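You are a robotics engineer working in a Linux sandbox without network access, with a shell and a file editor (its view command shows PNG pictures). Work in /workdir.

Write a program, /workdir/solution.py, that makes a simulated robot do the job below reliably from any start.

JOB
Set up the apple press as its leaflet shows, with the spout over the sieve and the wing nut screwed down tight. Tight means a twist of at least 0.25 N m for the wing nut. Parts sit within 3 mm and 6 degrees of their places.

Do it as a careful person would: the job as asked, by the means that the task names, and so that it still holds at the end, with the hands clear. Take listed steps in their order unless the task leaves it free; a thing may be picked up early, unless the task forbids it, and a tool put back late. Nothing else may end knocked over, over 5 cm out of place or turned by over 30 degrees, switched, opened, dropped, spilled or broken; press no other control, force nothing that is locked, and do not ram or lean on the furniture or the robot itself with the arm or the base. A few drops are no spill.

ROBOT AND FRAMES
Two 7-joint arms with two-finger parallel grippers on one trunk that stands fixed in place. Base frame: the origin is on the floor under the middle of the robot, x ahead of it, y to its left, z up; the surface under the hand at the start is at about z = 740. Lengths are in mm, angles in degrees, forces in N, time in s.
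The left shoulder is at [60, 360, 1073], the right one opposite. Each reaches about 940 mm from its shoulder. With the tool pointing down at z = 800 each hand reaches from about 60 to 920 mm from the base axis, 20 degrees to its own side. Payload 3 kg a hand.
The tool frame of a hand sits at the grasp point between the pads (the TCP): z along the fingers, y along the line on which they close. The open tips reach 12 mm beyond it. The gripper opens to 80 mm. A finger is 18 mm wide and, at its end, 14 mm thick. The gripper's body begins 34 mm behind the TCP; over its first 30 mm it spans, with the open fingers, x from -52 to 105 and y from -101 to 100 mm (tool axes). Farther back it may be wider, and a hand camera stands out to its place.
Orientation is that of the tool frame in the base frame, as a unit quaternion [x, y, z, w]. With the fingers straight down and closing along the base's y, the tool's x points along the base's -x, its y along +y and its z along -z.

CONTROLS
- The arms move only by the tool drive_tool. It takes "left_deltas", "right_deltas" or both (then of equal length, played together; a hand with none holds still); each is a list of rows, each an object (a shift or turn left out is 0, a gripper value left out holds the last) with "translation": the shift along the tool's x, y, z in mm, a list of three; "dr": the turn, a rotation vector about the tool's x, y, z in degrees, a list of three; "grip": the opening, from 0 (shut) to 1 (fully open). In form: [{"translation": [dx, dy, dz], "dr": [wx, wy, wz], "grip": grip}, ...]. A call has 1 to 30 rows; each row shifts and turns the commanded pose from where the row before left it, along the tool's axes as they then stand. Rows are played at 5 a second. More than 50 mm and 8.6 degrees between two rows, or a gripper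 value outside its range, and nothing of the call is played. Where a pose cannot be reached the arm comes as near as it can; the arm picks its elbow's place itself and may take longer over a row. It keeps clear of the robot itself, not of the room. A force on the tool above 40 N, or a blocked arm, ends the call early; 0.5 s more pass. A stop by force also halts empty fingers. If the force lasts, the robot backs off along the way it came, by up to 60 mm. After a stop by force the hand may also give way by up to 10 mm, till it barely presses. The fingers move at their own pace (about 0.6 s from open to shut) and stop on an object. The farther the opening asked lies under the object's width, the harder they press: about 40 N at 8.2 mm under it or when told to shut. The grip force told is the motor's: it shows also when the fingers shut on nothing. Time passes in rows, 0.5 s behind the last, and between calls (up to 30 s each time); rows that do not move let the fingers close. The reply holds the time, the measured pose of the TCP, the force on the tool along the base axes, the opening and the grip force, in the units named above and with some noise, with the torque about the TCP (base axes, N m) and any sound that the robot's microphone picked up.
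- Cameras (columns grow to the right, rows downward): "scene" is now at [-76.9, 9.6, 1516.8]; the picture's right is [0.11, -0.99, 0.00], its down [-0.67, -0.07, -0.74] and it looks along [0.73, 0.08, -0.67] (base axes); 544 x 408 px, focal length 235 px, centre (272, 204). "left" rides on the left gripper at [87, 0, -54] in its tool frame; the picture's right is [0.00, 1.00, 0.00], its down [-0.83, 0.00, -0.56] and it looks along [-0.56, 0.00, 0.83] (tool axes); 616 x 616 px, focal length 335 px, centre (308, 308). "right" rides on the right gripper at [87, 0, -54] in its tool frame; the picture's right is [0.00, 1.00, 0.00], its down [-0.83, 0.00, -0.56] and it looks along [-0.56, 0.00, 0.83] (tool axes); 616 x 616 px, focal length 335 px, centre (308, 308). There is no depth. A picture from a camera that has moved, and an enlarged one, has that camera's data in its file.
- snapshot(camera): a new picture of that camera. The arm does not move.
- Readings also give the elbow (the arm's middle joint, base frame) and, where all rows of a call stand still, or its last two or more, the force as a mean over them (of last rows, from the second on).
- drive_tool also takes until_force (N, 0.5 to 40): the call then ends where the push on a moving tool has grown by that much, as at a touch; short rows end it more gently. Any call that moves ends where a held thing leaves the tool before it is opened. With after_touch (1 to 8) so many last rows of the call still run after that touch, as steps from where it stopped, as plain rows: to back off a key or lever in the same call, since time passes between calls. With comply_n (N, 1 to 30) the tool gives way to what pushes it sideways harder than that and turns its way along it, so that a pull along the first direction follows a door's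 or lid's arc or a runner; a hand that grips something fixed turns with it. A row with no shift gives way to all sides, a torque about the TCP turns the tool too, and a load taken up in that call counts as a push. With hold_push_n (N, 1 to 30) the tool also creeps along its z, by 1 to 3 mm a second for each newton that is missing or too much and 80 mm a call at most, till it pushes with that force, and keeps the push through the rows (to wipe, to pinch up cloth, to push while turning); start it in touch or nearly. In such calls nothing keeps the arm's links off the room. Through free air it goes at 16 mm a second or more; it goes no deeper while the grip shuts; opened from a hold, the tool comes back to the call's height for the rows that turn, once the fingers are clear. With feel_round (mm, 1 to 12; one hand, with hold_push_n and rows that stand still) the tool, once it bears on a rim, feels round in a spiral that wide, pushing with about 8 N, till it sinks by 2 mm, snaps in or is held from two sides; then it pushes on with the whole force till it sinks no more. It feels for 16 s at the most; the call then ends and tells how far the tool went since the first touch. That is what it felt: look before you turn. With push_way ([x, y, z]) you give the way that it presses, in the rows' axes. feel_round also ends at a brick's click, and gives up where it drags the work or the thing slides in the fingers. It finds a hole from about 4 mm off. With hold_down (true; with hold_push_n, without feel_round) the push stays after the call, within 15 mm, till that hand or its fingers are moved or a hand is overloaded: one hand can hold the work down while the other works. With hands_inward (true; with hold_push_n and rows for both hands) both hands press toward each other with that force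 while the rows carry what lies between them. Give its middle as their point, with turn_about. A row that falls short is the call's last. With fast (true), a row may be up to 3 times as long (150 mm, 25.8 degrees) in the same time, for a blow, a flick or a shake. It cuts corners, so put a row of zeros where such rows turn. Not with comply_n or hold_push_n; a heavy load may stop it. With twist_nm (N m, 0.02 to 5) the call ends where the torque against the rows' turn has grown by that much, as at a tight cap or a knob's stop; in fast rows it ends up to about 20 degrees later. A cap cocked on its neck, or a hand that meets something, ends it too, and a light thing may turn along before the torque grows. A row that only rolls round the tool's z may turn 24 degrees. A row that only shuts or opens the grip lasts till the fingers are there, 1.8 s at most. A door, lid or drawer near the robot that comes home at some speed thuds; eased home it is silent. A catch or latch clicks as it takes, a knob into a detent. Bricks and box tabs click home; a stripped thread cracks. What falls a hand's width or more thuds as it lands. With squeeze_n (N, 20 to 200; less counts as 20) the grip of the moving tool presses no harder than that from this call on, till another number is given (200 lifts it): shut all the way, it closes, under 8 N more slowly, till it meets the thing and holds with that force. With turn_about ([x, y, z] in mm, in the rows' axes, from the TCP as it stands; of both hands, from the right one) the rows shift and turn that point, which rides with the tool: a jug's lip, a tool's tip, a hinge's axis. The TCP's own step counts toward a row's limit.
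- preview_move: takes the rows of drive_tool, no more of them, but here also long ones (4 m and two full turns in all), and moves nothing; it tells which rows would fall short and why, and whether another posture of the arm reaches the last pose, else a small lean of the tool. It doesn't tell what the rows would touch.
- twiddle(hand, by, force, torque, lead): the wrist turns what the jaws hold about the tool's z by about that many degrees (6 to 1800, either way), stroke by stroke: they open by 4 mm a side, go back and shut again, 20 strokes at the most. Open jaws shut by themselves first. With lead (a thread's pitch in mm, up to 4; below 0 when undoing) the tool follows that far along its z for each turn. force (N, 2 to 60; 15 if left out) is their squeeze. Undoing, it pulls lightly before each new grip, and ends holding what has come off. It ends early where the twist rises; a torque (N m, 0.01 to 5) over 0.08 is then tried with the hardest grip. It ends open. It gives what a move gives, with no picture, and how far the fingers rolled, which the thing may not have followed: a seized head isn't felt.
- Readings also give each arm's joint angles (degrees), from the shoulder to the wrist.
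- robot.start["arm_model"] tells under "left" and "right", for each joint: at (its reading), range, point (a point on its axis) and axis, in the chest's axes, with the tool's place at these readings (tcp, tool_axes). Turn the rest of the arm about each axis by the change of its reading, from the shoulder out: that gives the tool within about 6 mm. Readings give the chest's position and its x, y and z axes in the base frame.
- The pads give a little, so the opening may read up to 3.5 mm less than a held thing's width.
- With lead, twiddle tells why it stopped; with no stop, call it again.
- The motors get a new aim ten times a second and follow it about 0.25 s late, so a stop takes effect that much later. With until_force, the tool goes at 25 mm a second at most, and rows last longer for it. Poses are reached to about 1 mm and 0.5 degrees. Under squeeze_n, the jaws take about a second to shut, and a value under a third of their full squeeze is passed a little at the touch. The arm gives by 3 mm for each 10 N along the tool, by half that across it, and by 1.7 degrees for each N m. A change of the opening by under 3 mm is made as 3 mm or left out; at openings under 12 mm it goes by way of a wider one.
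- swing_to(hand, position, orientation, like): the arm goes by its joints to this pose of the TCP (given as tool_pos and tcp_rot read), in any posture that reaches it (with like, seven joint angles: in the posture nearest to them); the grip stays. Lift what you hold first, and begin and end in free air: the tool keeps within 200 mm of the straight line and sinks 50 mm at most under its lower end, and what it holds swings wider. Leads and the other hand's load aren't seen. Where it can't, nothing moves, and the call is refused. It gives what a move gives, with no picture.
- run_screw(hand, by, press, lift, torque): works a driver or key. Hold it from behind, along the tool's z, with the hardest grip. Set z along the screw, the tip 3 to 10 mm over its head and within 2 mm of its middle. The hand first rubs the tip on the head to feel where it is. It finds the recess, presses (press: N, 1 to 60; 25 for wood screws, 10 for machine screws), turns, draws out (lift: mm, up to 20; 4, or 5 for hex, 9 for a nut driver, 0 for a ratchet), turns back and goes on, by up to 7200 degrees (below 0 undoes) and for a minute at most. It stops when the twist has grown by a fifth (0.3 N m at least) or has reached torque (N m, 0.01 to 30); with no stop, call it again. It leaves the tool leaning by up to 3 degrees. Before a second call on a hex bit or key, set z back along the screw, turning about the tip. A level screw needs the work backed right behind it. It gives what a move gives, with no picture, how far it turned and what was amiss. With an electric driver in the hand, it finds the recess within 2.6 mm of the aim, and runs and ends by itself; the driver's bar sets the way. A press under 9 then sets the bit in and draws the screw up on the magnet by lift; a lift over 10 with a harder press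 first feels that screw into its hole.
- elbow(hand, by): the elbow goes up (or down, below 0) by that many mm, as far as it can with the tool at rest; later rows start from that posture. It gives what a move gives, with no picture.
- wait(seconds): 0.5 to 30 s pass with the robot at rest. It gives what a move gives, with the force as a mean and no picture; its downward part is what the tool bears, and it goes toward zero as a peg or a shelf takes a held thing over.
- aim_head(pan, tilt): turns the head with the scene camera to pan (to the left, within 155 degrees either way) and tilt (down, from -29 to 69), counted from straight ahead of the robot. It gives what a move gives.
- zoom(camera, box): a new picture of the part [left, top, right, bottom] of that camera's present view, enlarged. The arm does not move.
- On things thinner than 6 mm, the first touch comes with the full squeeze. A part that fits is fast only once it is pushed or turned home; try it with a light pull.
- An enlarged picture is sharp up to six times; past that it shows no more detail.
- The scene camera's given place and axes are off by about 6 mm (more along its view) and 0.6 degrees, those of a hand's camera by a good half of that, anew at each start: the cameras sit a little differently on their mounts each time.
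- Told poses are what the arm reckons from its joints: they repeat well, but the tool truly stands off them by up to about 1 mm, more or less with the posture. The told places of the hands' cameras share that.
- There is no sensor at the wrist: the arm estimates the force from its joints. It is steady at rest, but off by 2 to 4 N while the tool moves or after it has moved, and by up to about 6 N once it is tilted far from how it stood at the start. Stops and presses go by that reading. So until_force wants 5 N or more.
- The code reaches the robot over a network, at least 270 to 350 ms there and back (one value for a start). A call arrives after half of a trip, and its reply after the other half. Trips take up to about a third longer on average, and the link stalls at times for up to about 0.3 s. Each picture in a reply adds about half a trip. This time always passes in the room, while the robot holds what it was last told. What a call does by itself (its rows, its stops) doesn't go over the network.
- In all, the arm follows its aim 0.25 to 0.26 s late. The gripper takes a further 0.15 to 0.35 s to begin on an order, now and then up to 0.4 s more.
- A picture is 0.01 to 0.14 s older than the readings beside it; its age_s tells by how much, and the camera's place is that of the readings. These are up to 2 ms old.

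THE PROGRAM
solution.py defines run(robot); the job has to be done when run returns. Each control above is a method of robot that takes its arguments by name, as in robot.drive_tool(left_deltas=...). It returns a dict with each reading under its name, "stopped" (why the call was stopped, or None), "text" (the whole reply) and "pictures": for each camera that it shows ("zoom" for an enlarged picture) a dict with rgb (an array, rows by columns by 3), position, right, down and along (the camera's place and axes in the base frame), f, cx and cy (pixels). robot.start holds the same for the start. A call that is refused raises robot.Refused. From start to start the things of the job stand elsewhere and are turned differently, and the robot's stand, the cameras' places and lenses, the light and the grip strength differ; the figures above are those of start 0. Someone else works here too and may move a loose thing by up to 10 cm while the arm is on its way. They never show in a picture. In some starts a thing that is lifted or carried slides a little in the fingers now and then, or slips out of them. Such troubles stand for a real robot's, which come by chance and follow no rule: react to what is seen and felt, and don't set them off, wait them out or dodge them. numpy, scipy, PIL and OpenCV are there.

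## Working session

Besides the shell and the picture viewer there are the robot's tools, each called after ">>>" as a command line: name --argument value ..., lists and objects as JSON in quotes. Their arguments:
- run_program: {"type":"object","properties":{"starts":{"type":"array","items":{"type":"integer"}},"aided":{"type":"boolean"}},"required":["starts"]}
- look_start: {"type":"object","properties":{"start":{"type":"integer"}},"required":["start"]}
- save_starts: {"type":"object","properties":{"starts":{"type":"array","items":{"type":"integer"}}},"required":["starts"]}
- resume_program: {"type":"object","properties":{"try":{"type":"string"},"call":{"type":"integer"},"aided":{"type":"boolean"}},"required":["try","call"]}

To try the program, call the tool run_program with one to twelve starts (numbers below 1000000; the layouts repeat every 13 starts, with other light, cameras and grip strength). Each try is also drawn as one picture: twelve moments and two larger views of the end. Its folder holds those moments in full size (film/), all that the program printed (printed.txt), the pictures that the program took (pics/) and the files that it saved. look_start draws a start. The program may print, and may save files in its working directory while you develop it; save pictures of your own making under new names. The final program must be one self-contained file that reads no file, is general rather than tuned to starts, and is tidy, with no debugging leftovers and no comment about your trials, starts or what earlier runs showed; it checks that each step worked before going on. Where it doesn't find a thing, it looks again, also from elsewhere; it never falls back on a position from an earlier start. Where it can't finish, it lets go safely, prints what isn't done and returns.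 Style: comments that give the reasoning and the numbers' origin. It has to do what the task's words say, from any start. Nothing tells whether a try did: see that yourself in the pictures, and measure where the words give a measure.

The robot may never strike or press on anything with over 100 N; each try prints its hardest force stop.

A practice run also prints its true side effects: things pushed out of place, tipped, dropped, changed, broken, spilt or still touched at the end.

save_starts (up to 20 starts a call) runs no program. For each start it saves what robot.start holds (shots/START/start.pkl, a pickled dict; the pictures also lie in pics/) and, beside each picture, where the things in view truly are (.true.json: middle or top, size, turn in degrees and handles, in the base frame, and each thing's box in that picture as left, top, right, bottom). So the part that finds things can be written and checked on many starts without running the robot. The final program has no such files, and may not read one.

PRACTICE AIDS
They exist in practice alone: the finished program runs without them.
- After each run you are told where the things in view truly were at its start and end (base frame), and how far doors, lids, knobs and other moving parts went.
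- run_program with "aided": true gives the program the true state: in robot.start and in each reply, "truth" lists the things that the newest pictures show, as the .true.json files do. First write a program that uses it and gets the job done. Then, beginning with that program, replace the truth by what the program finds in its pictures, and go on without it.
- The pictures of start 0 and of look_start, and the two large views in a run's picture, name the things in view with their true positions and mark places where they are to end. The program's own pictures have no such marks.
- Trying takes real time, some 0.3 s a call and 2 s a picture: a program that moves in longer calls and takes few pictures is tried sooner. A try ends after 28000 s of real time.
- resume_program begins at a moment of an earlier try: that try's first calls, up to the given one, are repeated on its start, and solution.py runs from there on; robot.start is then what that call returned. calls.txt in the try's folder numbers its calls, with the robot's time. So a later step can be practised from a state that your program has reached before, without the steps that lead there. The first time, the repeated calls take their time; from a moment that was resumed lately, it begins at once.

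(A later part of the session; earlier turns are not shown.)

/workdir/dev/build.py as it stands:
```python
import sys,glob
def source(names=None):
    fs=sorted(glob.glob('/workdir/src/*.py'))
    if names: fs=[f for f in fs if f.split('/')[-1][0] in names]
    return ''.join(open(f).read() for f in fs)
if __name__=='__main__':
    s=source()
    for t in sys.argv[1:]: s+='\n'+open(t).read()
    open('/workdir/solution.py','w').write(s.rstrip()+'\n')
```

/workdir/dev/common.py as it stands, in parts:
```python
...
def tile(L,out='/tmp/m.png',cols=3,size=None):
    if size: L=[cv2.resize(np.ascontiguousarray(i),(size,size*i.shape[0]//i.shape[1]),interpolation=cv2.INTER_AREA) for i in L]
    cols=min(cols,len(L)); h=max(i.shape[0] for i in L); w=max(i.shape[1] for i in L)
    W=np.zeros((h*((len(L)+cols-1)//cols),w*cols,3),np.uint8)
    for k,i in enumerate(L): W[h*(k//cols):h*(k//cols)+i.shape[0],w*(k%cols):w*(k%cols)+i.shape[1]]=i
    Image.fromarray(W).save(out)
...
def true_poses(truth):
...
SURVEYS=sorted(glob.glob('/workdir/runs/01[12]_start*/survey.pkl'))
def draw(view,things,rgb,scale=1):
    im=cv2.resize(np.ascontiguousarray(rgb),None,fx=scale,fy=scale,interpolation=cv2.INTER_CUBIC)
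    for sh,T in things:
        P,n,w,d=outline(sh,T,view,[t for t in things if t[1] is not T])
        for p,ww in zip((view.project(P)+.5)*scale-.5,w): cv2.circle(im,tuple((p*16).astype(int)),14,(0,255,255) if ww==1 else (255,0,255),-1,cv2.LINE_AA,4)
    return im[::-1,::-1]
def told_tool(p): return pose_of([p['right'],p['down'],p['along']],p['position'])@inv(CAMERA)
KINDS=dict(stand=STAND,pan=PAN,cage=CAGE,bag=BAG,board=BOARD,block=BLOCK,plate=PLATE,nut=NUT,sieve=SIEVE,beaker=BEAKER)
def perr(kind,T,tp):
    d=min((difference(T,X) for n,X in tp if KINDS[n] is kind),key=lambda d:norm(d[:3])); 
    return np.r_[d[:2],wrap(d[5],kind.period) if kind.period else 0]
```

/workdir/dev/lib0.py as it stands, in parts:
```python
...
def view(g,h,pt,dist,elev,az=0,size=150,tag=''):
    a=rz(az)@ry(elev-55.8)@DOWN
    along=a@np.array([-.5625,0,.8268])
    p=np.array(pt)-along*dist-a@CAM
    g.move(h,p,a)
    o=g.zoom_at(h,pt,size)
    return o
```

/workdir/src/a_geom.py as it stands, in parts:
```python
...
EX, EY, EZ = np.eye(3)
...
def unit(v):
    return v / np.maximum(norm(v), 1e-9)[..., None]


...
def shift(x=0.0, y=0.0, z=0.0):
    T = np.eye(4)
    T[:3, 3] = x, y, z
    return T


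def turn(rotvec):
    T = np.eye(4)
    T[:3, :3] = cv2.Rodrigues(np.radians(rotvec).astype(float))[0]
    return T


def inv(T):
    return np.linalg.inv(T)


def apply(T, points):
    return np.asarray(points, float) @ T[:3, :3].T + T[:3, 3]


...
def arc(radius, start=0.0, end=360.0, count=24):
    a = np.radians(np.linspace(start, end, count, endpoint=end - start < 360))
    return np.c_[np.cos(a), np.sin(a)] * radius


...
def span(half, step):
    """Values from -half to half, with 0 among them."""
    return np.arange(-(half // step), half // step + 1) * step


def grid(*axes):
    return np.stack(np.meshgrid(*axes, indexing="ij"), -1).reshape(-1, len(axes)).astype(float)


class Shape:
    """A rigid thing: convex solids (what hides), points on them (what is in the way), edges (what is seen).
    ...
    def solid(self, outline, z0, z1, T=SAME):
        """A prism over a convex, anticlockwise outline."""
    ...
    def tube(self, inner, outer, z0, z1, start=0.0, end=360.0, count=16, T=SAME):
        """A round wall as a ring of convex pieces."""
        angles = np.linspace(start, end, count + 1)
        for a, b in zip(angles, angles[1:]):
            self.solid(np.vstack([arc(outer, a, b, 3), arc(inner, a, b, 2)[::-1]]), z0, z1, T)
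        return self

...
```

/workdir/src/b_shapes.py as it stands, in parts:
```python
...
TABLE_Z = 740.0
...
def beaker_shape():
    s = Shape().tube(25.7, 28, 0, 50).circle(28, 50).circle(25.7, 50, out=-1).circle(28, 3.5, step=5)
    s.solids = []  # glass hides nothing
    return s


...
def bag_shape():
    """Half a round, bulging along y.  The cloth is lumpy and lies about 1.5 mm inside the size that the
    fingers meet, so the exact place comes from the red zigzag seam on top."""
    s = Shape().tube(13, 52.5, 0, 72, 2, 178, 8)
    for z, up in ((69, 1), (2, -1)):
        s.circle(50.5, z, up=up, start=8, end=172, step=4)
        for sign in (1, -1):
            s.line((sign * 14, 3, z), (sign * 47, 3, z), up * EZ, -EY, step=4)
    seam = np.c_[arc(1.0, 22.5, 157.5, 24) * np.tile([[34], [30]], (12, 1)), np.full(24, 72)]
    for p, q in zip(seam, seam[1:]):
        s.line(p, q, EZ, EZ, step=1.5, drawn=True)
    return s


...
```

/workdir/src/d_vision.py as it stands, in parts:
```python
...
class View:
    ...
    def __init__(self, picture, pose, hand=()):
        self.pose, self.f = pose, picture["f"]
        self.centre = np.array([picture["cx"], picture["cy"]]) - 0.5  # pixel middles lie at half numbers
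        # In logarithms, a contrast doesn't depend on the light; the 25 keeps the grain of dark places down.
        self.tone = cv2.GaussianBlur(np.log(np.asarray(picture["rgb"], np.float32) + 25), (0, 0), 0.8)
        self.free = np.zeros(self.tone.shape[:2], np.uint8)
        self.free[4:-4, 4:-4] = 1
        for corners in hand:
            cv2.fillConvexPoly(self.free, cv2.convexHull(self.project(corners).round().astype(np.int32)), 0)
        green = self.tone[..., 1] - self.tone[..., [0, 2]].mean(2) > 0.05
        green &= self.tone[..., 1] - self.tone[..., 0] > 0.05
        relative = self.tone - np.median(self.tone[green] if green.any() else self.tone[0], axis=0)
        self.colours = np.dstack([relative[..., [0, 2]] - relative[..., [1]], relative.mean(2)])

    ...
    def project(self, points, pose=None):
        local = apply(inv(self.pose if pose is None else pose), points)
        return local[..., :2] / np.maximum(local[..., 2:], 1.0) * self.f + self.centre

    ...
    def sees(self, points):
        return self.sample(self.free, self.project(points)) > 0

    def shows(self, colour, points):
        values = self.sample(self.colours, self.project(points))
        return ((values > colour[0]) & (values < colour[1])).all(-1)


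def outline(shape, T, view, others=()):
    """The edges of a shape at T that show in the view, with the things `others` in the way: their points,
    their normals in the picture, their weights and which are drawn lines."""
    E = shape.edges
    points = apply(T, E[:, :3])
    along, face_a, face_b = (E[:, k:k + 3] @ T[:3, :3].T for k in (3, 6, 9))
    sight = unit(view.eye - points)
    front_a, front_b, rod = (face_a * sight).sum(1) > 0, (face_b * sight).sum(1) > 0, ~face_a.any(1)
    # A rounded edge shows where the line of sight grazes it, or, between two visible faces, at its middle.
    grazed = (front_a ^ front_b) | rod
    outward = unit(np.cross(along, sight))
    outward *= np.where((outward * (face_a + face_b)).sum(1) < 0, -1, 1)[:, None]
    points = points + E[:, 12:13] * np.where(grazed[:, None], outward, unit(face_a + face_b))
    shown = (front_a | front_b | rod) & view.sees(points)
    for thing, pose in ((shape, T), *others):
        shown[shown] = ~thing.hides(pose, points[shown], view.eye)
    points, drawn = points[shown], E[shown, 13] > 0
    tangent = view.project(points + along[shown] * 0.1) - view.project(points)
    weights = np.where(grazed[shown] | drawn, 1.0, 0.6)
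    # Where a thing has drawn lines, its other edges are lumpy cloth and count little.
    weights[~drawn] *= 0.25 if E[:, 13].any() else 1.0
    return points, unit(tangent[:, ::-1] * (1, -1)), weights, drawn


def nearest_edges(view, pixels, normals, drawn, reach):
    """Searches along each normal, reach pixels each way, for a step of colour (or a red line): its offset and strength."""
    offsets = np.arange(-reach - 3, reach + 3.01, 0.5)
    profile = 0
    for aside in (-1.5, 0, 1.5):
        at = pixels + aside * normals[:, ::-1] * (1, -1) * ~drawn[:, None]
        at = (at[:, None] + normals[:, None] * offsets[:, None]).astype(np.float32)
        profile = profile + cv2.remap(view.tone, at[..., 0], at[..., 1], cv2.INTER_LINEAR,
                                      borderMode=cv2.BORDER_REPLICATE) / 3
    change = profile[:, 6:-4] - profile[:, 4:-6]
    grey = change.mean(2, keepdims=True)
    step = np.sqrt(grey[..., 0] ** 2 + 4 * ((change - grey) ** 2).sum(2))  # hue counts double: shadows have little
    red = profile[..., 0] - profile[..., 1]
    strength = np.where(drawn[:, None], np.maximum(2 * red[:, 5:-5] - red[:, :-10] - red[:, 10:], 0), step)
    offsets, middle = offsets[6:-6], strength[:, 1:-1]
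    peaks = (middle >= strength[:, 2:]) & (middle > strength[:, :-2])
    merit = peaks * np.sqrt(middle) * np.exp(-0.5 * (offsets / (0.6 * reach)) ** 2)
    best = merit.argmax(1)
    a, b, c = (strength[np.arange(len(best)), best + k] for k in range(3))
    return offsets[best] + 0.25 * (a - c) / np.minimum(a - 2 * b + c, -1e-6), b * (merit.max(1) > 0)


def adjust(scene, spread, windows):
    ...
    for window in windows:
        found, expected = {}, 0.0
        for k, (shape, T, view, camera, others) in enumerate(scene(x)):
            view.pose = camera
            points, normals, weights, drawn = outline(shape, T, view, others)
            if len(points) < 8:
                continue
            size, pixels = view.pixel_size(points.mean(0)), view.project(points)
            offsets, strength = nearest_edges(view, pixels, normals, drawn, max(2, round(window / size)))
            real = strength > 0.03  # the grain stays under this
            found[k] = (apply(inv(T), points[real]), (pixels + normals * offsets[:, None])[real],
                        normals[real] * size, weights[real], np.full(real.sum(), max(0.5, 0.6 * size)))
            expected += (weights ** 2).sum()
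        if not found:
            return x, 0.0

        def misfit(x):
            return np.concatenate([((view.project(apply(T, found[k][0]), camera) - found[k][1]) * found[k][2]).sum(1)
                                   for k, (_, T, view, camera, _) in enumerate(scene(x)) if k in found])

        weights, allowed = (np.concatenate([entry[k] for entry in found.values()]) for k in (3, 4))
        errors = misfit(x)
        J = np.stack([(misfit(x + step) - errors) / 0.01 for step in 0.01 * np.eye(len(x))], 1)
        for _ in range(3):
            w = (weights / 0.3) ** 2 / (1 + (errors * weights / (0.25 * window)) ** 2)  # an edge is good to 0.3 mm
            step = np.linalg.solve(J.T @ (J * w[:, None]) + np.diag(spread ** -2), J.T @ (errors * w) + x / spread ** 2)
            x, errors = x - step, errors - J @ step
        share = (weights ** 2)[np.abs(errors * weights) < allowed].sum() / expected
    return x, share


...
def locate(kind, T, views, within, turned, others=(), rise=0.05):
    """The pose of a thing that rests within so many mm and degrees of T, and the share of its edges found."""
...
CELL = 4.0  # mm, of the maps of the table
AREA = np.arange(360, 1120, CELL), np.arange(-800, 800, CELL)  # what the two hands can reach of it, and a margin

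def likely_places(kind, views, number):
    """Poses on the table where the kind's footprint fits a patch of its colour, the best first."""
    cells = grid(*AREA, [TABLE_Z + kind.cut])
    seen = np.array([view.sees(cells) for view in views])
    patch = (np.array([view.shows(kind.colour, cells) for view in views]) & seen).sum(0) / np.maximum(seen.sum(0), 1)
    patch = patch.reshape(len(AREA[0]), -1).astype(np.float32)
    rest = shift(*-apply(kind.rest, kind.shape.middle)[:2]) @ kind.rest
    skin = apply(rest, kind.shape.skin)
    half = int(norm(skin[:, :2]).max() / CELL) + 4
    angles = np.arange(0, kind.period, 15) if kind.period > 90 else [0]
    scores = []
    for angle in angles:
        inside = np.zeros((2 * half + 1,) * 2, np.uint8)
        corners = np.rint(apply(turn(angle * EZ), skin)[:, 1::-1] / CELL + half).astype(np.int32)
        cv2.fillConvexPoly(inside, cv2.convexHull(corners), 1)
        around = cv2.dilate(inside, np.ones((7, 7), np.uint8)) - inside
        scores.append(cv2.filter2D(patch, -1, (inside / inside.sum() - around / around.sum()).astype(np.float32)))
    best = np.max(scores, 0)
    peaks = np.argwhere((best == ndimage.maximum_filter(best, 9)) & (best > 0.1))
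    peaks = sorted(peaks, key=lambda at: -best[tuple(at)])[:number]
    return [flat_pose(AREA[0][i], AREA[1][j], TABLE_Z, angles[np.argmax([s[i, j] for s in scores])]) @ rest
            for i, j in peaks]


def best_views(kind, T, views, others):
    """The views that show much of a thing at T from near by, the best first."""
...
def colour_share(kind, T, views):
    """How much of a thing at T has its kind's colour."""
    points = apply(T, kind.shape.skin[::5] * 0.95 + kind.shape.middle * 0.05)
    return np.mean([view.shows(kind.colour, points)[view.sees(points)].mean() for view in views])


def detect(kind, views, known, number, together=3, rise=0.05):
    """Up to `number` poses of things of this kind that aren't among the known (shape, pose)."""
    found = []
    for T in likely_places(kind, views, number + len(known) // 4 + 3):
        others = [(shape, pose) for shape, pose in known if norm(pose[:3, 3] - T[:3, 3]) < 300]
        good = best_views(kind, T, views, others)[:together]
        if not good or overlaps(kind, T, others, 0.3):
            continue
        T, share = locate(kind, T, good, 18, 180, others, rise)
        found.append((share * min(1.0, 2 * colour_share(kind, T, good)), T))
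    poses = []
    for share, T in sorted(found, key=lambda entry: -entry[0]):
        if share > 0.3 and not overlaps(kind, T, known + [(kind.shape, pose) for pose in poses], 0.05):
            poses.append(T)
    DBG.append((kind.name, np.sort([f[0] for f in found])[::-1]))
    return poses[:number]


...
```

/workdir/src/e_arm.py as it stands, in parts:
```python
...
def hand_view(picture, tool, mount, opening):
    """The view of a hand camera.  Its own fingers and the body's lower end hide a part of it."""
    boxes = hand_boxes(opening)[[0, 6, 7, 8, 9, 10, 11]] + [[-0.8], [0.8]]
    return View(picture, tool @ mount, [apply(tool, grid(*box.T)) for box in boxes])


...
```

View /tmp/m.png

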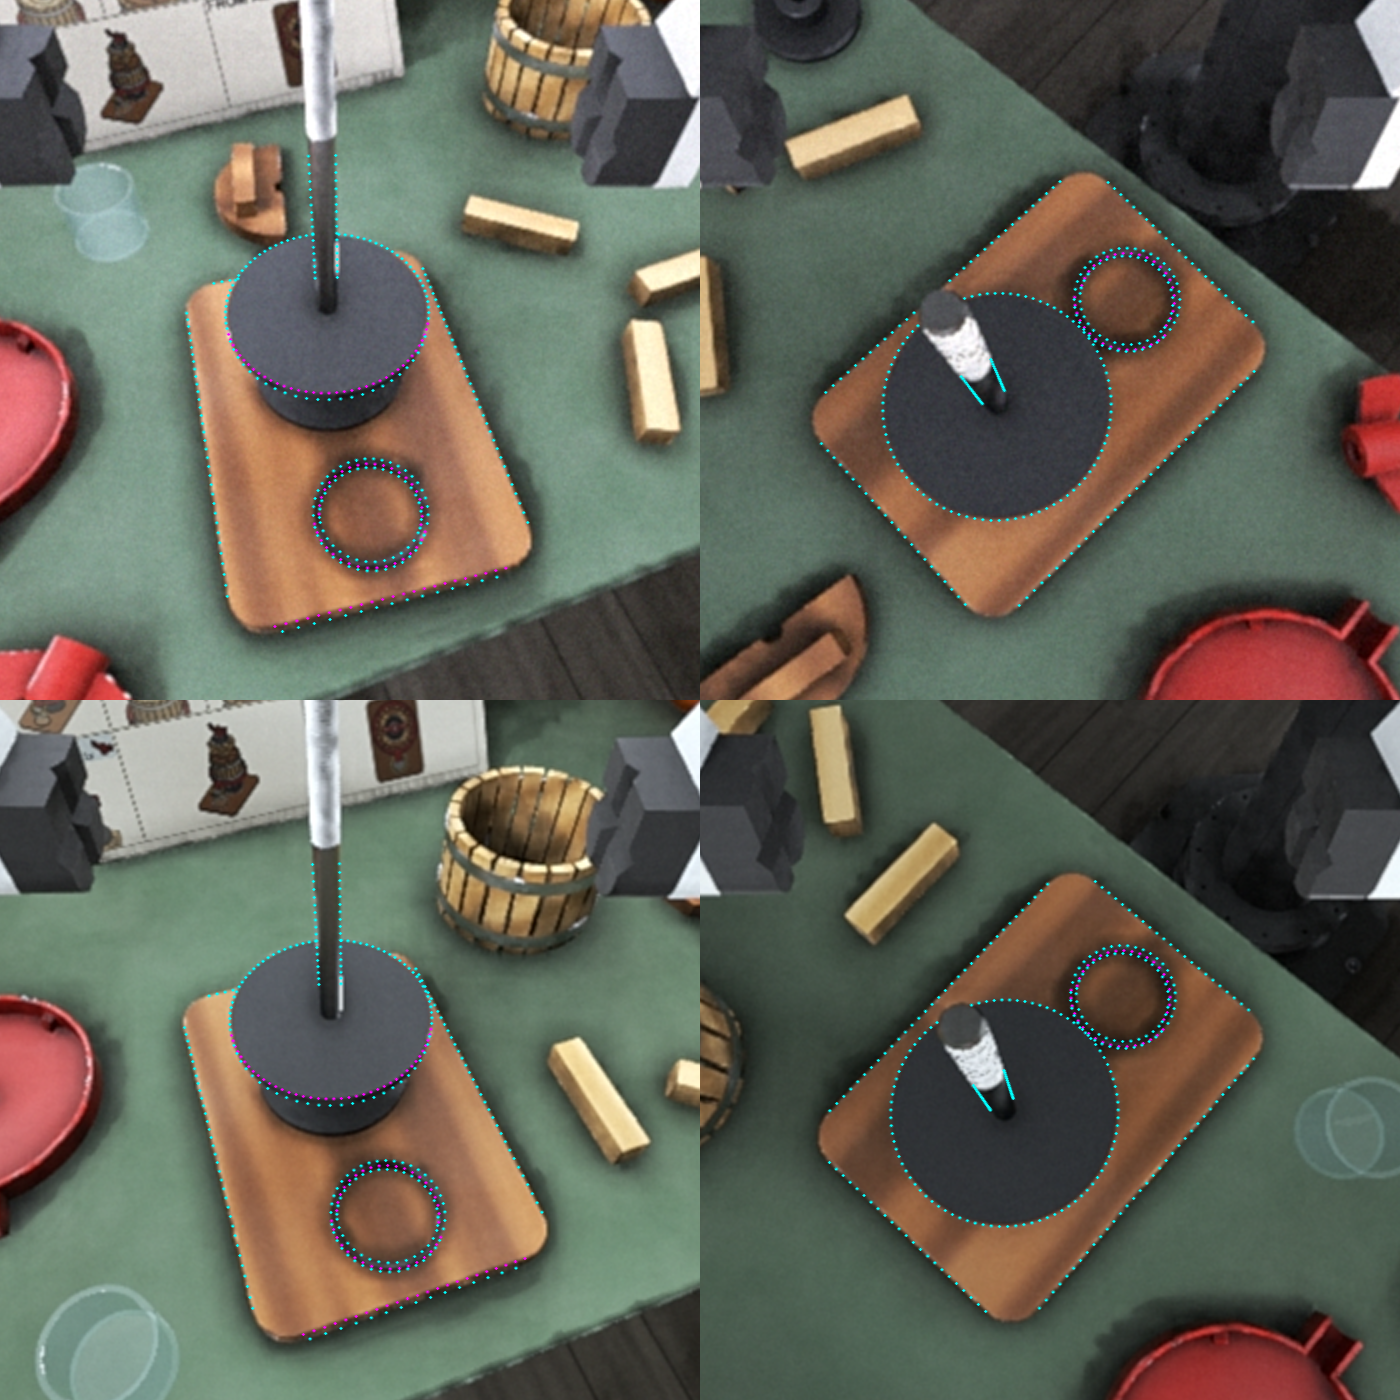

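```bash
cd /workdir; python3 - <<'E'
s=open('/workdir/src/d_vision.py').read()
s=s.replace("""        self.tone = cv2.GaussianBlur(np.log(np.asarray(picture["rgb"], np.float32) + 25), (0, 0), 0.8)
""","""        self.rgb = cv2.GaussianBlur(np.asarray(picture["rgb"], np.float32) + 25, (0, 0), 0.8)
        self.tone = np.log(self.rgb)
""")
s=s.replace("profile = profile + cv2.remap(view.tone, at","profile = profile + cv2.remap(view.rgb, at")
s=s.replace("""    change = profile[:, 6:-4] - profile[:, 4:-6]
""","""    profile = profile / profile.mean(1, keepdims=True)  # not logarithms: they would shift a blurred edge
    change = profile[:, 6:-4] - profile[:, 4:-6]
""")
open('/workdir/src/d_vision.py','w').write(s)
E
sed -i 's/^tile(IM.*//' dev/t.py; python3 dev/t.py | cut -d']' -f2-
```

```text
 [ 2.03  1.81  0.34  0.41  0.15 -0.2 ] [ 0.22 -0.69  0.21] -0.0 0.89 pads [ 0.16 -0.01 -0.13] 1.7
 [ 0.52  2.52  1.4   0.04 -0.11  0.03] [0.04 0.25 0.45] 0.04 0.88 pads [ 0.03 -0.13 -0.33] 1.8
 [-0.36 -2.87 -4.64 -0.06  0.22 -0.01] [ 0.08 -0.31 -0.24] 0.14 0.82 pads [-0.49 -0.04  0.38] 1.7
 [-0.66  0.97  2.    0.07 -0.12  0.14] [-0.04  0.57 -0.18] -0.04 0.89 pads [ 0.09 -0.11  0.25] 1.8
 [ 2.09 -0.12 -0.2  -0.16 -0.33  0.05] [-1.26 -0.56  0.17] 0.1 0.86 pads [ 0.42 -0.13 -0.51] 1.5
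 [ 2.71 -0.61 -5.52  0.01  0.22  0.17] [-0.25 -0.35  0.39] -0.09 0.9 pads [0.66 0.13 0.08] 1.3
 [ 1.62 -2.08  1.03  0.29  0.14 -0.1 ] [-0.41 -0.09  0.22] 0.0 0.89 pads [ 0.03 -0.25 -0.01] 1.7
 [-4.8  -2.69  0.95 -0.46  0.37  0.08] [ 0.91 -0.57  0.08] 0.06 0.86 pads [-0.17 -0.31  0.27] 1.7
 [ 3.13  3.01 -1.47 -0.06  0.03  0.  ] [-0.66 -0.41  0.28] -0.03 0.88 pads [ 0.08  0.36 -0.39] 1.5
 [0.92 2.98 1.46 0.08 0.4  0.12] [-0.18 -0.01  0.43] 0.12 0.89 pads [-0.2   0.01 -0.18] 1.6
 [ 0.01 -0.79 -5.95  0.21 -0.08 -0.38] [-0.04  0.97  0.57] -0.05 0.83 pads [-0.06 -0.28  0.01] 1.7
 [-2.5  -0.86  7.13  0.02  0.23 -0.09] [0.09 0.82 0.52] 0.13 0.9 pads [ 0.2  -0.25  0.23] 1.7
 [-2.58  2.41  1.13 -0.46  0.16 -0.21] [-0.82  0.11 -0.08] 0.05 0.89 pads [ 0.28 -0.31 -0.18] 1.6
 [ 1.78  3.37 -5.66  0.34 -0.2  -0.06] [-0.7  -1.31 -0.21] 0.04 0.85 pads [ 0.21  0.42 -0.41] 1.3
 [ 2.2  -1.86 -1.49  0.2   0.27 -0.19] [ 0.86  0.73 -0.1 ] -0.04 0.81 pads [-0.59  0.11  0.23] 1.5
 [-0.1   0.06 -2.67  0.1  -0.32 -0.56] [-0.13  1.48 -0.21] 0.2 0.85 pads [0.16 0.49 0.07] 1.5
 [ 3.13  3.37 -4.45 -0.38  0.07  0.37] [ 0.04  0.06 -0.26] 0.02 0.89 pads [ 0.08 -0.05 -0.07] 1.5
 [ 2.94 -2.42 -3.1   0.12 -0.28  0.05] [-0.84  0.06 -0.19] -0.0 0.9 pads [ 0.37 -0.15 -0.21] 1.5
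 [ 0.48 -3.71 -0.87  0.23  0.44  0.06] [ 0.06 -1.53 -0.33] 0.03 0.86 pads [0.   0.06 0.41] 1.6
 [ 1.09 -1.14  4.01 -0.04  0.29 -0.22] [-0.29  0.14 -0.21] -0.0 0.89 pads [ 0.22  0.29 -0.  ] 1.6
 [-4.31  0.91  5.28 -0.14 -0.18  0.32] [ 0.09 -0.38 -0.04] 0.13 0.83 pads [-0.64  0.03  0.29] 1.4
 [-0.43  2.31  0.3  -0.13 -0.09 -0.17] [-0.53 -0.95 -0.02] 0.05 0.84 pads [-0.27 -0.05 -0.22] 1.7
 [ 1.73  1.73  2.02 -0.01 -0.02  0.07] [ 0.33 -0.27 -0.42] -0.05 0.91 pads [ 0.12 -0.09  0.16] 1.6
 [ 0.48 -2.84 -3.49 -0.08  0.06 -0.35] [ 0.66 -1.1  -0.42] 0.05 0.8 pads [-0.14 -0.32  0.41] 1.5
 [-2.55  1.83 -2.81  0.22  0.33  0.16] [ 0.4  -0.44 -0.52] 0.17 0.8 pads [-0.54  0.68  0.08] 1.5
 [-0.14  0.93  3.74 -0.07  0.17  0.12] [ 0.51 -0.43 -0.35] 0.15 0.8 pads [-0.27 -0.37  0.26] 1.7
```

```bash
cd /workdir; cat > dev/t_det.py <<'E'
exec(open('/workdir/dev/common.py').read())
CAL=pickle.load(open('/tmp/cal.pkl','rb'))
for f in SURVEYS[int(sys.argv[1])::int(sys.argv[2])]:
    truth,log,start=pickle.load(open(f,'rb')); tp=true_poses(truth)
    L=[e for e in log if e['tag'] in('survey','stand')]
    views=[hand_view(e['pic'],shift(*CAL[f,e['side']][2])@told_tool(e['pic']),CAL[f,e['side']][0],80) for e in L]
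    views=[v for v,e in zip(views,L) if e['tag']=='survey']
    known=[(STAND.shape,CAL[f,'left'][1])]; t=time.time(); s=''
    for kind in PARTS:
        r=detect(kind,views,known,kind.count); known+=[(kind.shape,T) for T in r]
        e=np.array([perr(kind,T,tp) for T in r]).reshape(-1,3); sc=np.r_[DBG[-1][1],0,0,0,0,0]
        bad=len(r)<kind.count or np.abs(e).max()>2.5
        s+=f" {kind.name.split()[-1]} {sc[kind.count-1]:.2f}/{sc[kind.count]:.2f}"+(f" !!{e.round(1).tolist()}" if bad else '')
    print(f[-13:-11],s,round(time.time()-t,1),flush=True)
E
export OMP_NUM_THREADS=1; python3 dev/t_det.py 0 2 & python3 dev/t_det.py 1 2; wait
```

```text
t0  pan 0.75/0.08 cage 0.09/0.08 !![] bag 0.12/0.03 !![] board 0.65/0.00 block 0.74/0.28 plate 0.80/0.35 nut 0.77/0.28 sieve 0.82/0.13 beaker 0.76/0.07 7.3
t1  pan 0.60/0.09 cage 0.14/0.10 !![] bag 0.10/0.04 !![] board 0.64/0.00 block 0.77/0.45 plate 0.69/0.28 nut 0.71/0.30 sieve 0.64/0.23 beaker 0.61/0.09 7.6
t3  pan 0.70/0.03 cage 0.13/0.03 !![] bag 0.07/0.03 !![] board 0.66/0.00 block 0.55/0.43 plate 0.67/0.25 nut 0.76/0.22 sieve 0.59/0.16 beaker 0.70/0.00 7.0
10  pan 0.70/0.03 cage 0.11/0.11 !![] bag 0.07/0.06 !![] board 0.73/0.00 block 0.78/0.76 plate 0.58/0.23 nut 0.77/0.27 sieve 0.85/0.12 beaker 0.73/0.02 6.9
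12  pan 0.68/0.02 cage 0.05/0.05 !![] bag 0.09/0.06 !![] board 0.74/0.00 block 0.59/0.28 plate 0.66/0.21 nut 0.68/0.29 sieve 0.73/0.12 beaker 0.78/0.03 7.5
15  pan 0.59/0.04 cage 0.06/0.06 !![] bag 0.07/0.04 !![] board 0.79/0.00 block 0.82/0.29 plate 0.70/0.25 nut 0.69/0.23 sieve 0.65/0.12 beaker 0.58/0.11 7.4
22  pan 0.55/0.04 cage 0.12/0.12 !![] bag 0.11/0.06 !![] board 0.66/0.00 block 0.65/0.41 !![[0.1, 1.8, 0.1], [-0.1, 2.1, -0.1], [0.5, 2.1, -0.0], [0.2, 3.3, 0.0]] plate 0.72/0.32 nut 0.70/0.25 sieve 0.77/0.11 beaker 0.67/0.11 6.6
20  pan 0.74/0.16 cage 0.13/0.13 !![] bag 0.05/0.03 !![] board 0.74/0.00 block 0.60/0.38 plate 0.67/0.25 nut 0.63/0.31 sieve 0.80/0.12 beaker 0.81/0.17 6.8
31  pan 0.63/0.04 cage 0.15/0.13 !![] bag 0.07/0.06 !![] board 0.78/0.00 block 0.74/0.35 plate 0.77/0.24 nut 0.78/0.25 sieve 0.80/0.17 beaker 0.79/0.08 7.0
24  pan 0.65/0.05 cage 0.16/0.08 !![] bag 0.09/0.09 !![] board 0.77/0.00 block 0.86/0.41 plate 0.79/0.24 nut 0.66/0.27 sieve 0.81/0.20 beaker 0.62/0.14 7.5
t6  pan 0.63/0.09 cage 0.09/0.09 !![] bag 0.07/0.07 !![] board 0.63/0.00 block 0.64/0.44 plate 0.56/0.35 nut 0.80/0.27 sieve 0.80/0.18 beaker 0.86/0.12 6.6
t4  pan 0.59/0.04 cage 0.13/0.09 !![] bag 0.08/0.07 !![] board 0.68/0.00 block 0.75/0.44 plate 0.71/0.26 nut 0.58/0.26 sieve 0.73/0.17 beaker 0.57/0.02 6.8
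t8  pan 0.35/0.02 !![[-1.4, -3.2, 0.7]] cage 0.10/0.10 !![] bag 0.07/0.03 !![] board 0.60/0.00 block 0.64/0.25 plate 0.63/0.63 nut 0.51/0.20 !![[2.6, -1.3, -1.2]] sieve 0.51/0.11 beaker 0.57/0.15 5.5
```

```bash
cd /workdir; cat > dev/t.py <<'E'
exec(open('/workdir/dev/common.py').read())
CAL=pickle.load(open('/tmp/cal.pkl','rb'))
IM=[]
for f in SURVEYS[:2]:
    truth,log,start=pickle.load(open(f,'rb')); tp=true_poses(truth)
    L=[e for e in log if e['tag'] in('survey',)]
    views=[hand_view(e['pic'],shift(*CAL[f,e['side']][2])@told_tool(e['pic']),CAL[f,e['side']][0],80) for e in L]
    for n,T in tp:
        if n in('cage','bag'):
            k=KINDS[n]; g=best_views(k,T,views,())[:3]; X,sh=locate(k,T,g,4,9)
            print(n,perr(k,X,tp),sh,colour_share(k,X,g),[perr(k,P,tp) for P in likely_places(k,views,3)])
            v=g[0]; u,w=(v.project(X[:3,3]+30*EZ)*3).astype(int); im=draw(v,[(k.shape,X)],L[views.index(v)]['pic']['rgb'],3)[::-1,::-1]
            IM.append(im[max(0,w-250):w+250,max(0,u-250):u+250])
tile(IM)
E
python3 dev/t.py
```

```text
cage [-0.16  1.06  0.26] 0.940507510820674 0.791068429890848 [array([ 271., -642.,   -2.]), array([  87., -638.,   -2.]), array([ 203., -642.,   -2.])]
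bag [ 0.47 -0.9  -0.73] 0.9420814479638009 0.98125 [array([ 4.63,  0.09, -6.  ]), array([ 19.02, 238.73, -21.  ]), array([3.84, 1.76, 3.  ])]
bag [-0.07 -1.34  0.51] 0.8062460165710643 0.8781594922737307 [array([ 4.63,  0.09, -6.  ]), array([ 19.02, 238.73, -21.  ]), array([3.84, 1.76, 3.  ])]
cage [-0.25  0.5  -0.3 ] 0.9165393944838739 0.7904772758668325 [array([ 193., -538.,    3.]), array([ -23., -538.,    3.]), array([-239.,  762.,    3.])]
bag [ 0.59 -0.55 -0.72] 0.4642533936651584 0.878125 [array([ 0.34,  4.34, -3.  ]), array([ 1.45,  1.74, -0.  ]), array([-178.  ,  125.83,  102.  ])]
bag [-0.76 -1.19  0.59] 0.22413793103448276 0.9143382352941176 [array([ 0.34,  4.34, -3.  ]), array([ 1.45,  1.74, -0.  ]), array([-178.  ,  125.83,  102.  ])]
```

View /tmp/m.png

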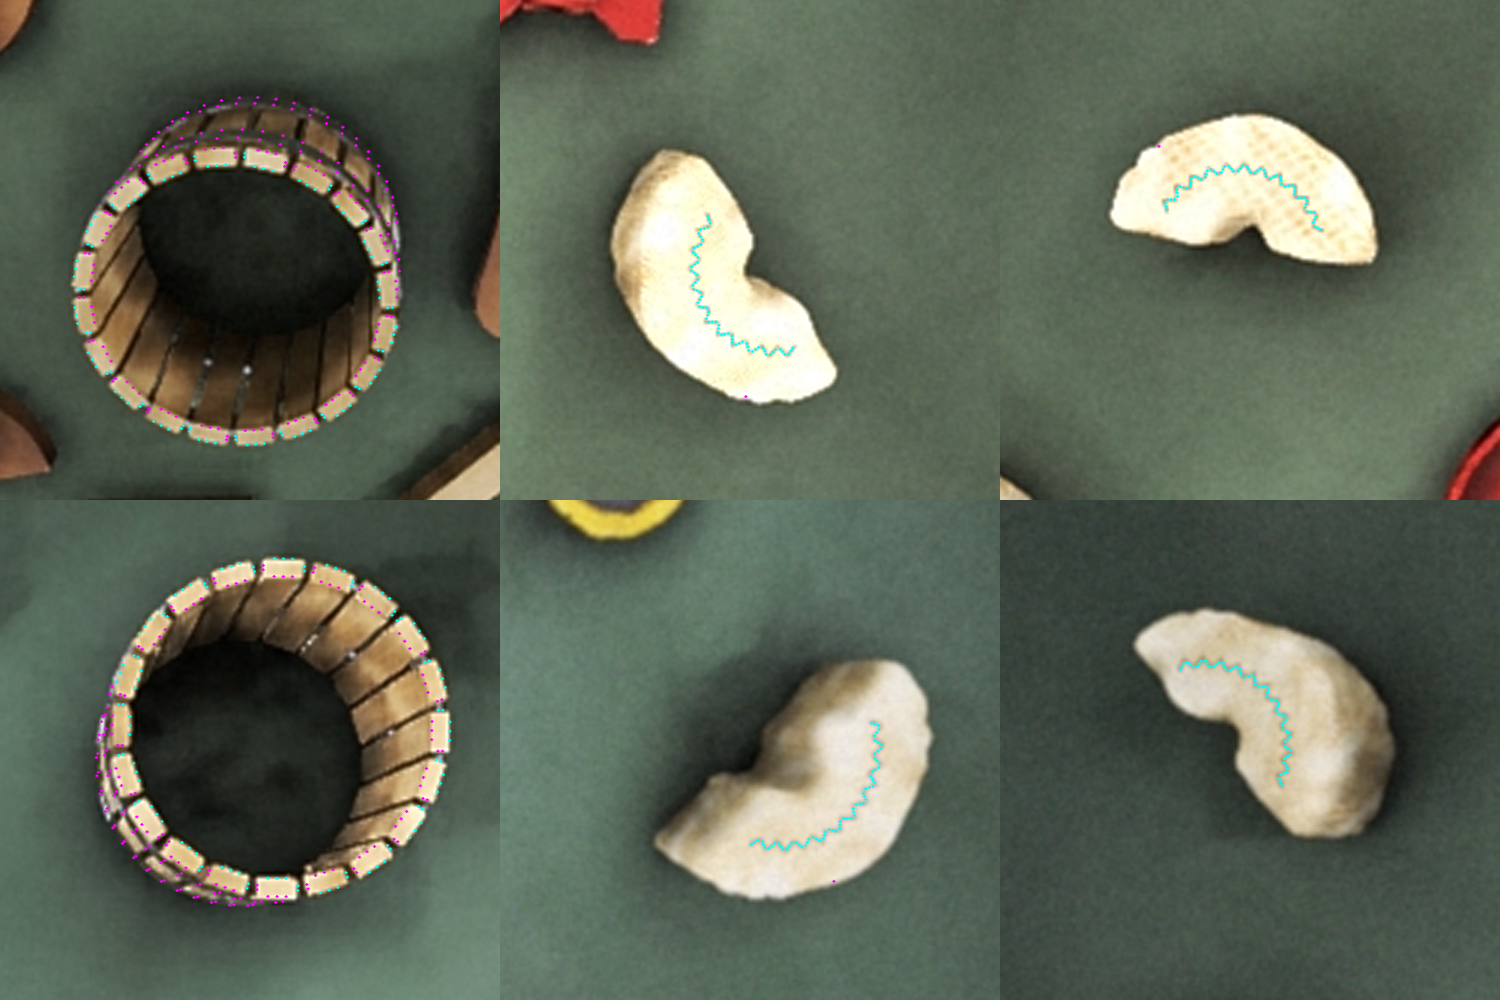

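```bash
cd /workdir; python3 - <<'E'
s=open('/workdir/src/d_vision.py').read()
s=s.replace('''    their normals in the picture, their weights and which are drawn lines."""''','''    their normals in the picture, how plainly each shows, and which are drawn lines."""''')
s=s.replace("""    weights = np.where(grazed[shown] | drawn, 1.0, 0.6)
    # Where a thing has drawn lines, its other edges are lumpy cloth and count little.
    weights[~drawn] *= 0.25 if E[:, 13].any() else 1.0
    return points, unit(tangent[:, ::-1] * (1, -1)), weights, drawn
""","""    return points, unit(tangent[:, ::-1] * (1, -1)), np.where(grazed[shown] | drawn, 1.0, 0.4), drawn
""")
s=s.replace("""            offsets, strength = nearest_edges(view, pixels, normals, drawn, max(2, round(window / size)))
            real = strength > 0.03  # the grain stays under this
            found[k] = (apply(inv(T), points[real]), (pixels + normals * offsets[:, None])[real],
                        normals[real] * size, weights[real], np.full(real.sum(), max(0.5, 0.6 * size)))
            expected += (weights ** 2).sum()
""","""            # Where a thing has drawn lines, its other edges are lumpy cloth: four times less exact.
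            loose = np.where(drawn | ~shape.edges[:, 13].any(), 1.0, 4.0)
            reach = np.maximum(2, np.maximum(window, 0.6 * loose) / size)
            offsets, strength = nearest_edges(view, pixels, normals, drawn, reach)
            real = strength > 0.03  # the grain stays under this
            found[k] = [v[real] for v in (apply(inv(T), points), pixels + normals * offsets[:, None],
                                          normals * (size / loose[:, None]), weights,
                                          np.full(len(points), max(0.5, 0.6 * size)))]
            expected += weights.sum()
""")
s=s.replace("""            w = (weights / 0.3) ** 2 / (1 + (errors * weights / (0.25 * window)) ** 2)""","""            w = weights / 0.3 ** 2 / (1 + (errors / (0.25 * window)) ** 2)""")
s=s.replace("share = (weights ** 2)[np.abs(errors * weights) < allowed].sum() / expected","share = weights[np.abs(errors) < allowed].sum() / expected")
s=s.replace("    offsets = np.arange(-reach - 3, reach + 3.01, 0.5)\n","    offsets = span(reach.max() + 3, 0.5)\n")
s=s.replace("""    peaks = (middle >= strength[:, 2:]) & (middle > strength[:, :-2])
    merit = peaks * np.sqrt(middle) * np.exp(-0.5 * (offsets / (0.6 * reach)) ** 2)""","""    near = np.abs(offsets) / reach[:, None]
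    peaks = (middle >= strength[:, 2:]) & (middle > strength[:, :-2]) & (near <= 1)
    merit = peaks * np.sqrt(middle) * np.exp(-1.4 * near ** 2)""")
s=s.replace("""        inside = np.zeros((2 * half + 1,) * 2, np.uint8)
        corners = np.rint(apply(turn(angle * EZ), skin)[:, 1::-1] / CELL + half).astype(np.int32)
        cv2.fillConvexPoly(inside, cv2.convexHull(corners), 1)
        around = cv2.dilate(inside, np.ones((7, 7), np.uint8)) - inside
""","""        inside, hull = np.zeros((2, 2 * half + 1, 2 * half + 1), np.uint8)
        at = np.rint(apply(turn(angle * EZ), skin)[:, 1::-1] / CELL + half).astype(np.int32)
        inside[at[:, 1], at[:, 0]] = 1
        inside = cv2.morphologyEx(inside, cv2.MORPH_CLOSE, np.ones((3, 3), np.uint8))
        cv2.fillConvexPoly(hull, cv2.convexHull(at), 1)
        around = cv2.dilate(hull, np.ones((7, 7), np.uint8)) - hull
""")
s=s.replace('''def likely_places(kind, views, number):
    """Poses on the table where the kind's footprint fits a patch of its colour, the best first."""
    cells = grid(*AREA, [TABLE_Z + kind.cut])
    seen = np.array([view.sees(cells) for view in views])
    patch = (np.array([view.shows(kind.colour, cells) for view in views]) & seen).sum(0) / np.maximum(seen.sum(0), 1)
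    patch = patch.reshape(len(AREA[0]), -1).astype(np.float32)
''','''def colour_map(colour, height, views):
    """For each cell of the level cut at this height: the share of the views in which it has that colour."""
    cells = grid(*AREA, [TABLE_Z + height])
    seen = np.array([view.sees(cells) for view in views])
    share = (np.array([view.shows(colour, cells) for view in views]) & seen).sum(0) / np.maximum(seen.sum(0), 1)
    return share.reshape(len(AREA[0]), -1).astype(np.float32)


def table_map(views):
    """The cells of the table top: the convex hull of its large green patches."""
    green = ndimage.binary_opening(colour_map(TABLE_COLOUR, 0, views) > 0.6, np.ones((7, 7)))
    top = np.zeros(green.shape, np.uint8)
    if green.any():
        cv2.fillConvexPoly(top, cv2.convexHull(np.argwhere(green)[:, ::-1].astype(np.int32)), 1)
    return top > 0


def likely_places(kind, views, where, number):
    """Poses on the cells `where` at which the kind's footprint fits a patch of its colour, the best first."""
    patch = colour_map(kind.colour, kind.cut, views)
''')
s=s.replace("    best = np.max(scores, 0)\n","    best = np.max(scores, 0) * where\n")
s=s.replace("def detect(kind, views, known, number, together=3, rise=0.05):","def detect(kind, views, where, known, number, together=3, rise=0.05):")
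s=s.replace("likely_places(kind, views, number + len","likely_places(kind, views, where, number + len")
open('/workdir/src/d_vision.py','w').write(s)
s=open('/workdir/src/b_shapes.py').read()
s=s.replace("""    s = Shape().tube(13, 52.5, 0, 72, 2, 178, 8)
""","""    s = Shape().tube(13, 52.5, 0, 72, 2, 178, 8)
    s.solids = Shape().tube(15, 49.5, 3, 68, 6, 174, 6).solids
""")
s=s.replace("Shape().tube(25.7, 28, 0, 50).circle","Shape().tube(25.7, 28, 0, 50).solid(arc(26), 0, 3.5).circle")
open('/workdir/src/b_shapes.py','w').write(s)
s=open('/workdir/dev/t_det.py').read()
s=s.replace("s=''","s=''; top=table_map(views)").replace("detect(kind,views,known","detect(kind,views,top,known")
open('/workdir/dev/t_det.py','w').write(s)
E
export OMP_NUM_THREADS=1; python3 dev/t_det.py 0 2 & python3 dev/t_det.py 1 2; wait
```

```text
t1  pan 0.55/0.03 cage 0.85/0.02 bag 0.58/0.36 board 0.61/0.00 block 0.75/0.00 plate 0.65/0.09 nut 0.67/0.30 sieve 0.58/0.20 beaker 0.56/0.09 7.3
t0  pan 0.68/0.06 cage 0.88/0.09 bag 0.89/0.34 board 0.63/0.00 block 0.69/0.00 plate 0.74/0.00 nut 0.75/0.23 sieve 0.77/0.13 beaker 0.71/0.08 7.5
10  pan 0.64/0.04 cage 0.70/0.05 bag 0.67/0.34 board 0.64/0.00 block 0.73/0.33 plate 0.54/0.10 nut 0.76/0.19 sieve 0.80/0.11 beaker 0.70/0.03 6.6
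t3  pan 0.63/0.02 cage 0.67/0.10 bag 0.69/0.33 board 0.62/0.00 block 0.53/0.00 plate 0.65/0.10 nut 0.69/0.25 sieve 0.53/0.14 beaker 0.63/0.00 7.3
15  pan 0.52/0.06 cage 0.87/0.05 bag 0.66/0.29 board 0.76/0.00 block 0.79/0.28 plate 0.69/0.00 nut 0.63/0.30 sieve 0.60/0.11 beaker 0.53/0.09 6.8
12  pan 0.62/0.01 cage 0.77/0.05 bag 0.72/0.30 board 0.73/0.00 block 0.54/0.27 plate 0.63/0.06 nut 0.66/0.28 sieve 0.68/0.11 beaker 0.74/0.04 7.2
22  pan 0.37/0.01 !![[1.1, -0.1, 17.2]] cage 0.60/0.09 bag 0.60/0.35 board 0.58/0.00 block 0.59/0.29 !![[0.1, 1.7, 0.1], [-0.1, 2.1, -0.1], [0.6, 2.2, 0.1], [0.2, 3.3, -0.0]] plate 0.68/0.00 nut 0.65/0.23 sieve 0.68/0.10 beaker 0.61/0.11 6.6
20  pan 0.67/0.04 cage 0.83/0.06 bag 0.83/0.36 board 0.72/0.00 block 0.63/0.16 plate 0.62/0.07 nut 0.60/0.28 sieve 0.76/0.10 beaker 0.74/0.15 6.2
31  pan 0.57/0.03 cage 0.60/0.03 bag 0.92/0.36 board 0.74/0.00 block 0.69/0.39 plate 0.73/0.00 nut 0.72/0.23 sieve 0.73/0.16 beaker 0.74/0.02 6.5
24  pan 0.60/0.04 cage 0.89/0.07 bag 0.70/0.36 board 0.73/0.00 block 0.85/0.06 plate 0.77/0.15 nut 0.65/0.25 sieve 0.76/0.19 beaker 0.60/0.15 6.9
t6  pan 0.59/0.07 cage 0.72/0.03 bag 0.74/0.35 board 0.60/0.00 block 0.59/0.00 plate 0.51/0.13 nut 0.77/0.24 sieve 0.77/0.17 beaker 0.83/0.14 7.0
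t4  pan 0.54/0.04 cage 0.73/0.13 bag 0.83/0.33 board 0.66/0.00 block 0.69/0.00 plate 0.66/0.07 nut 0.58/0.19 sieve 0.66/0.16 beaker 0.53/0.03 6.9
t8  pan 0.27/0.02 !![] cage 0.65/0.05 bag 0.57/0.24 board 0.55/0.00 block 0.64/0.00 plate 0.59/0.00 nut 0.50/0.25 !![[2.8, -0.9, -1.5]] sieve 0.49/0.09 beaker 0.49/0.15 5.5
```

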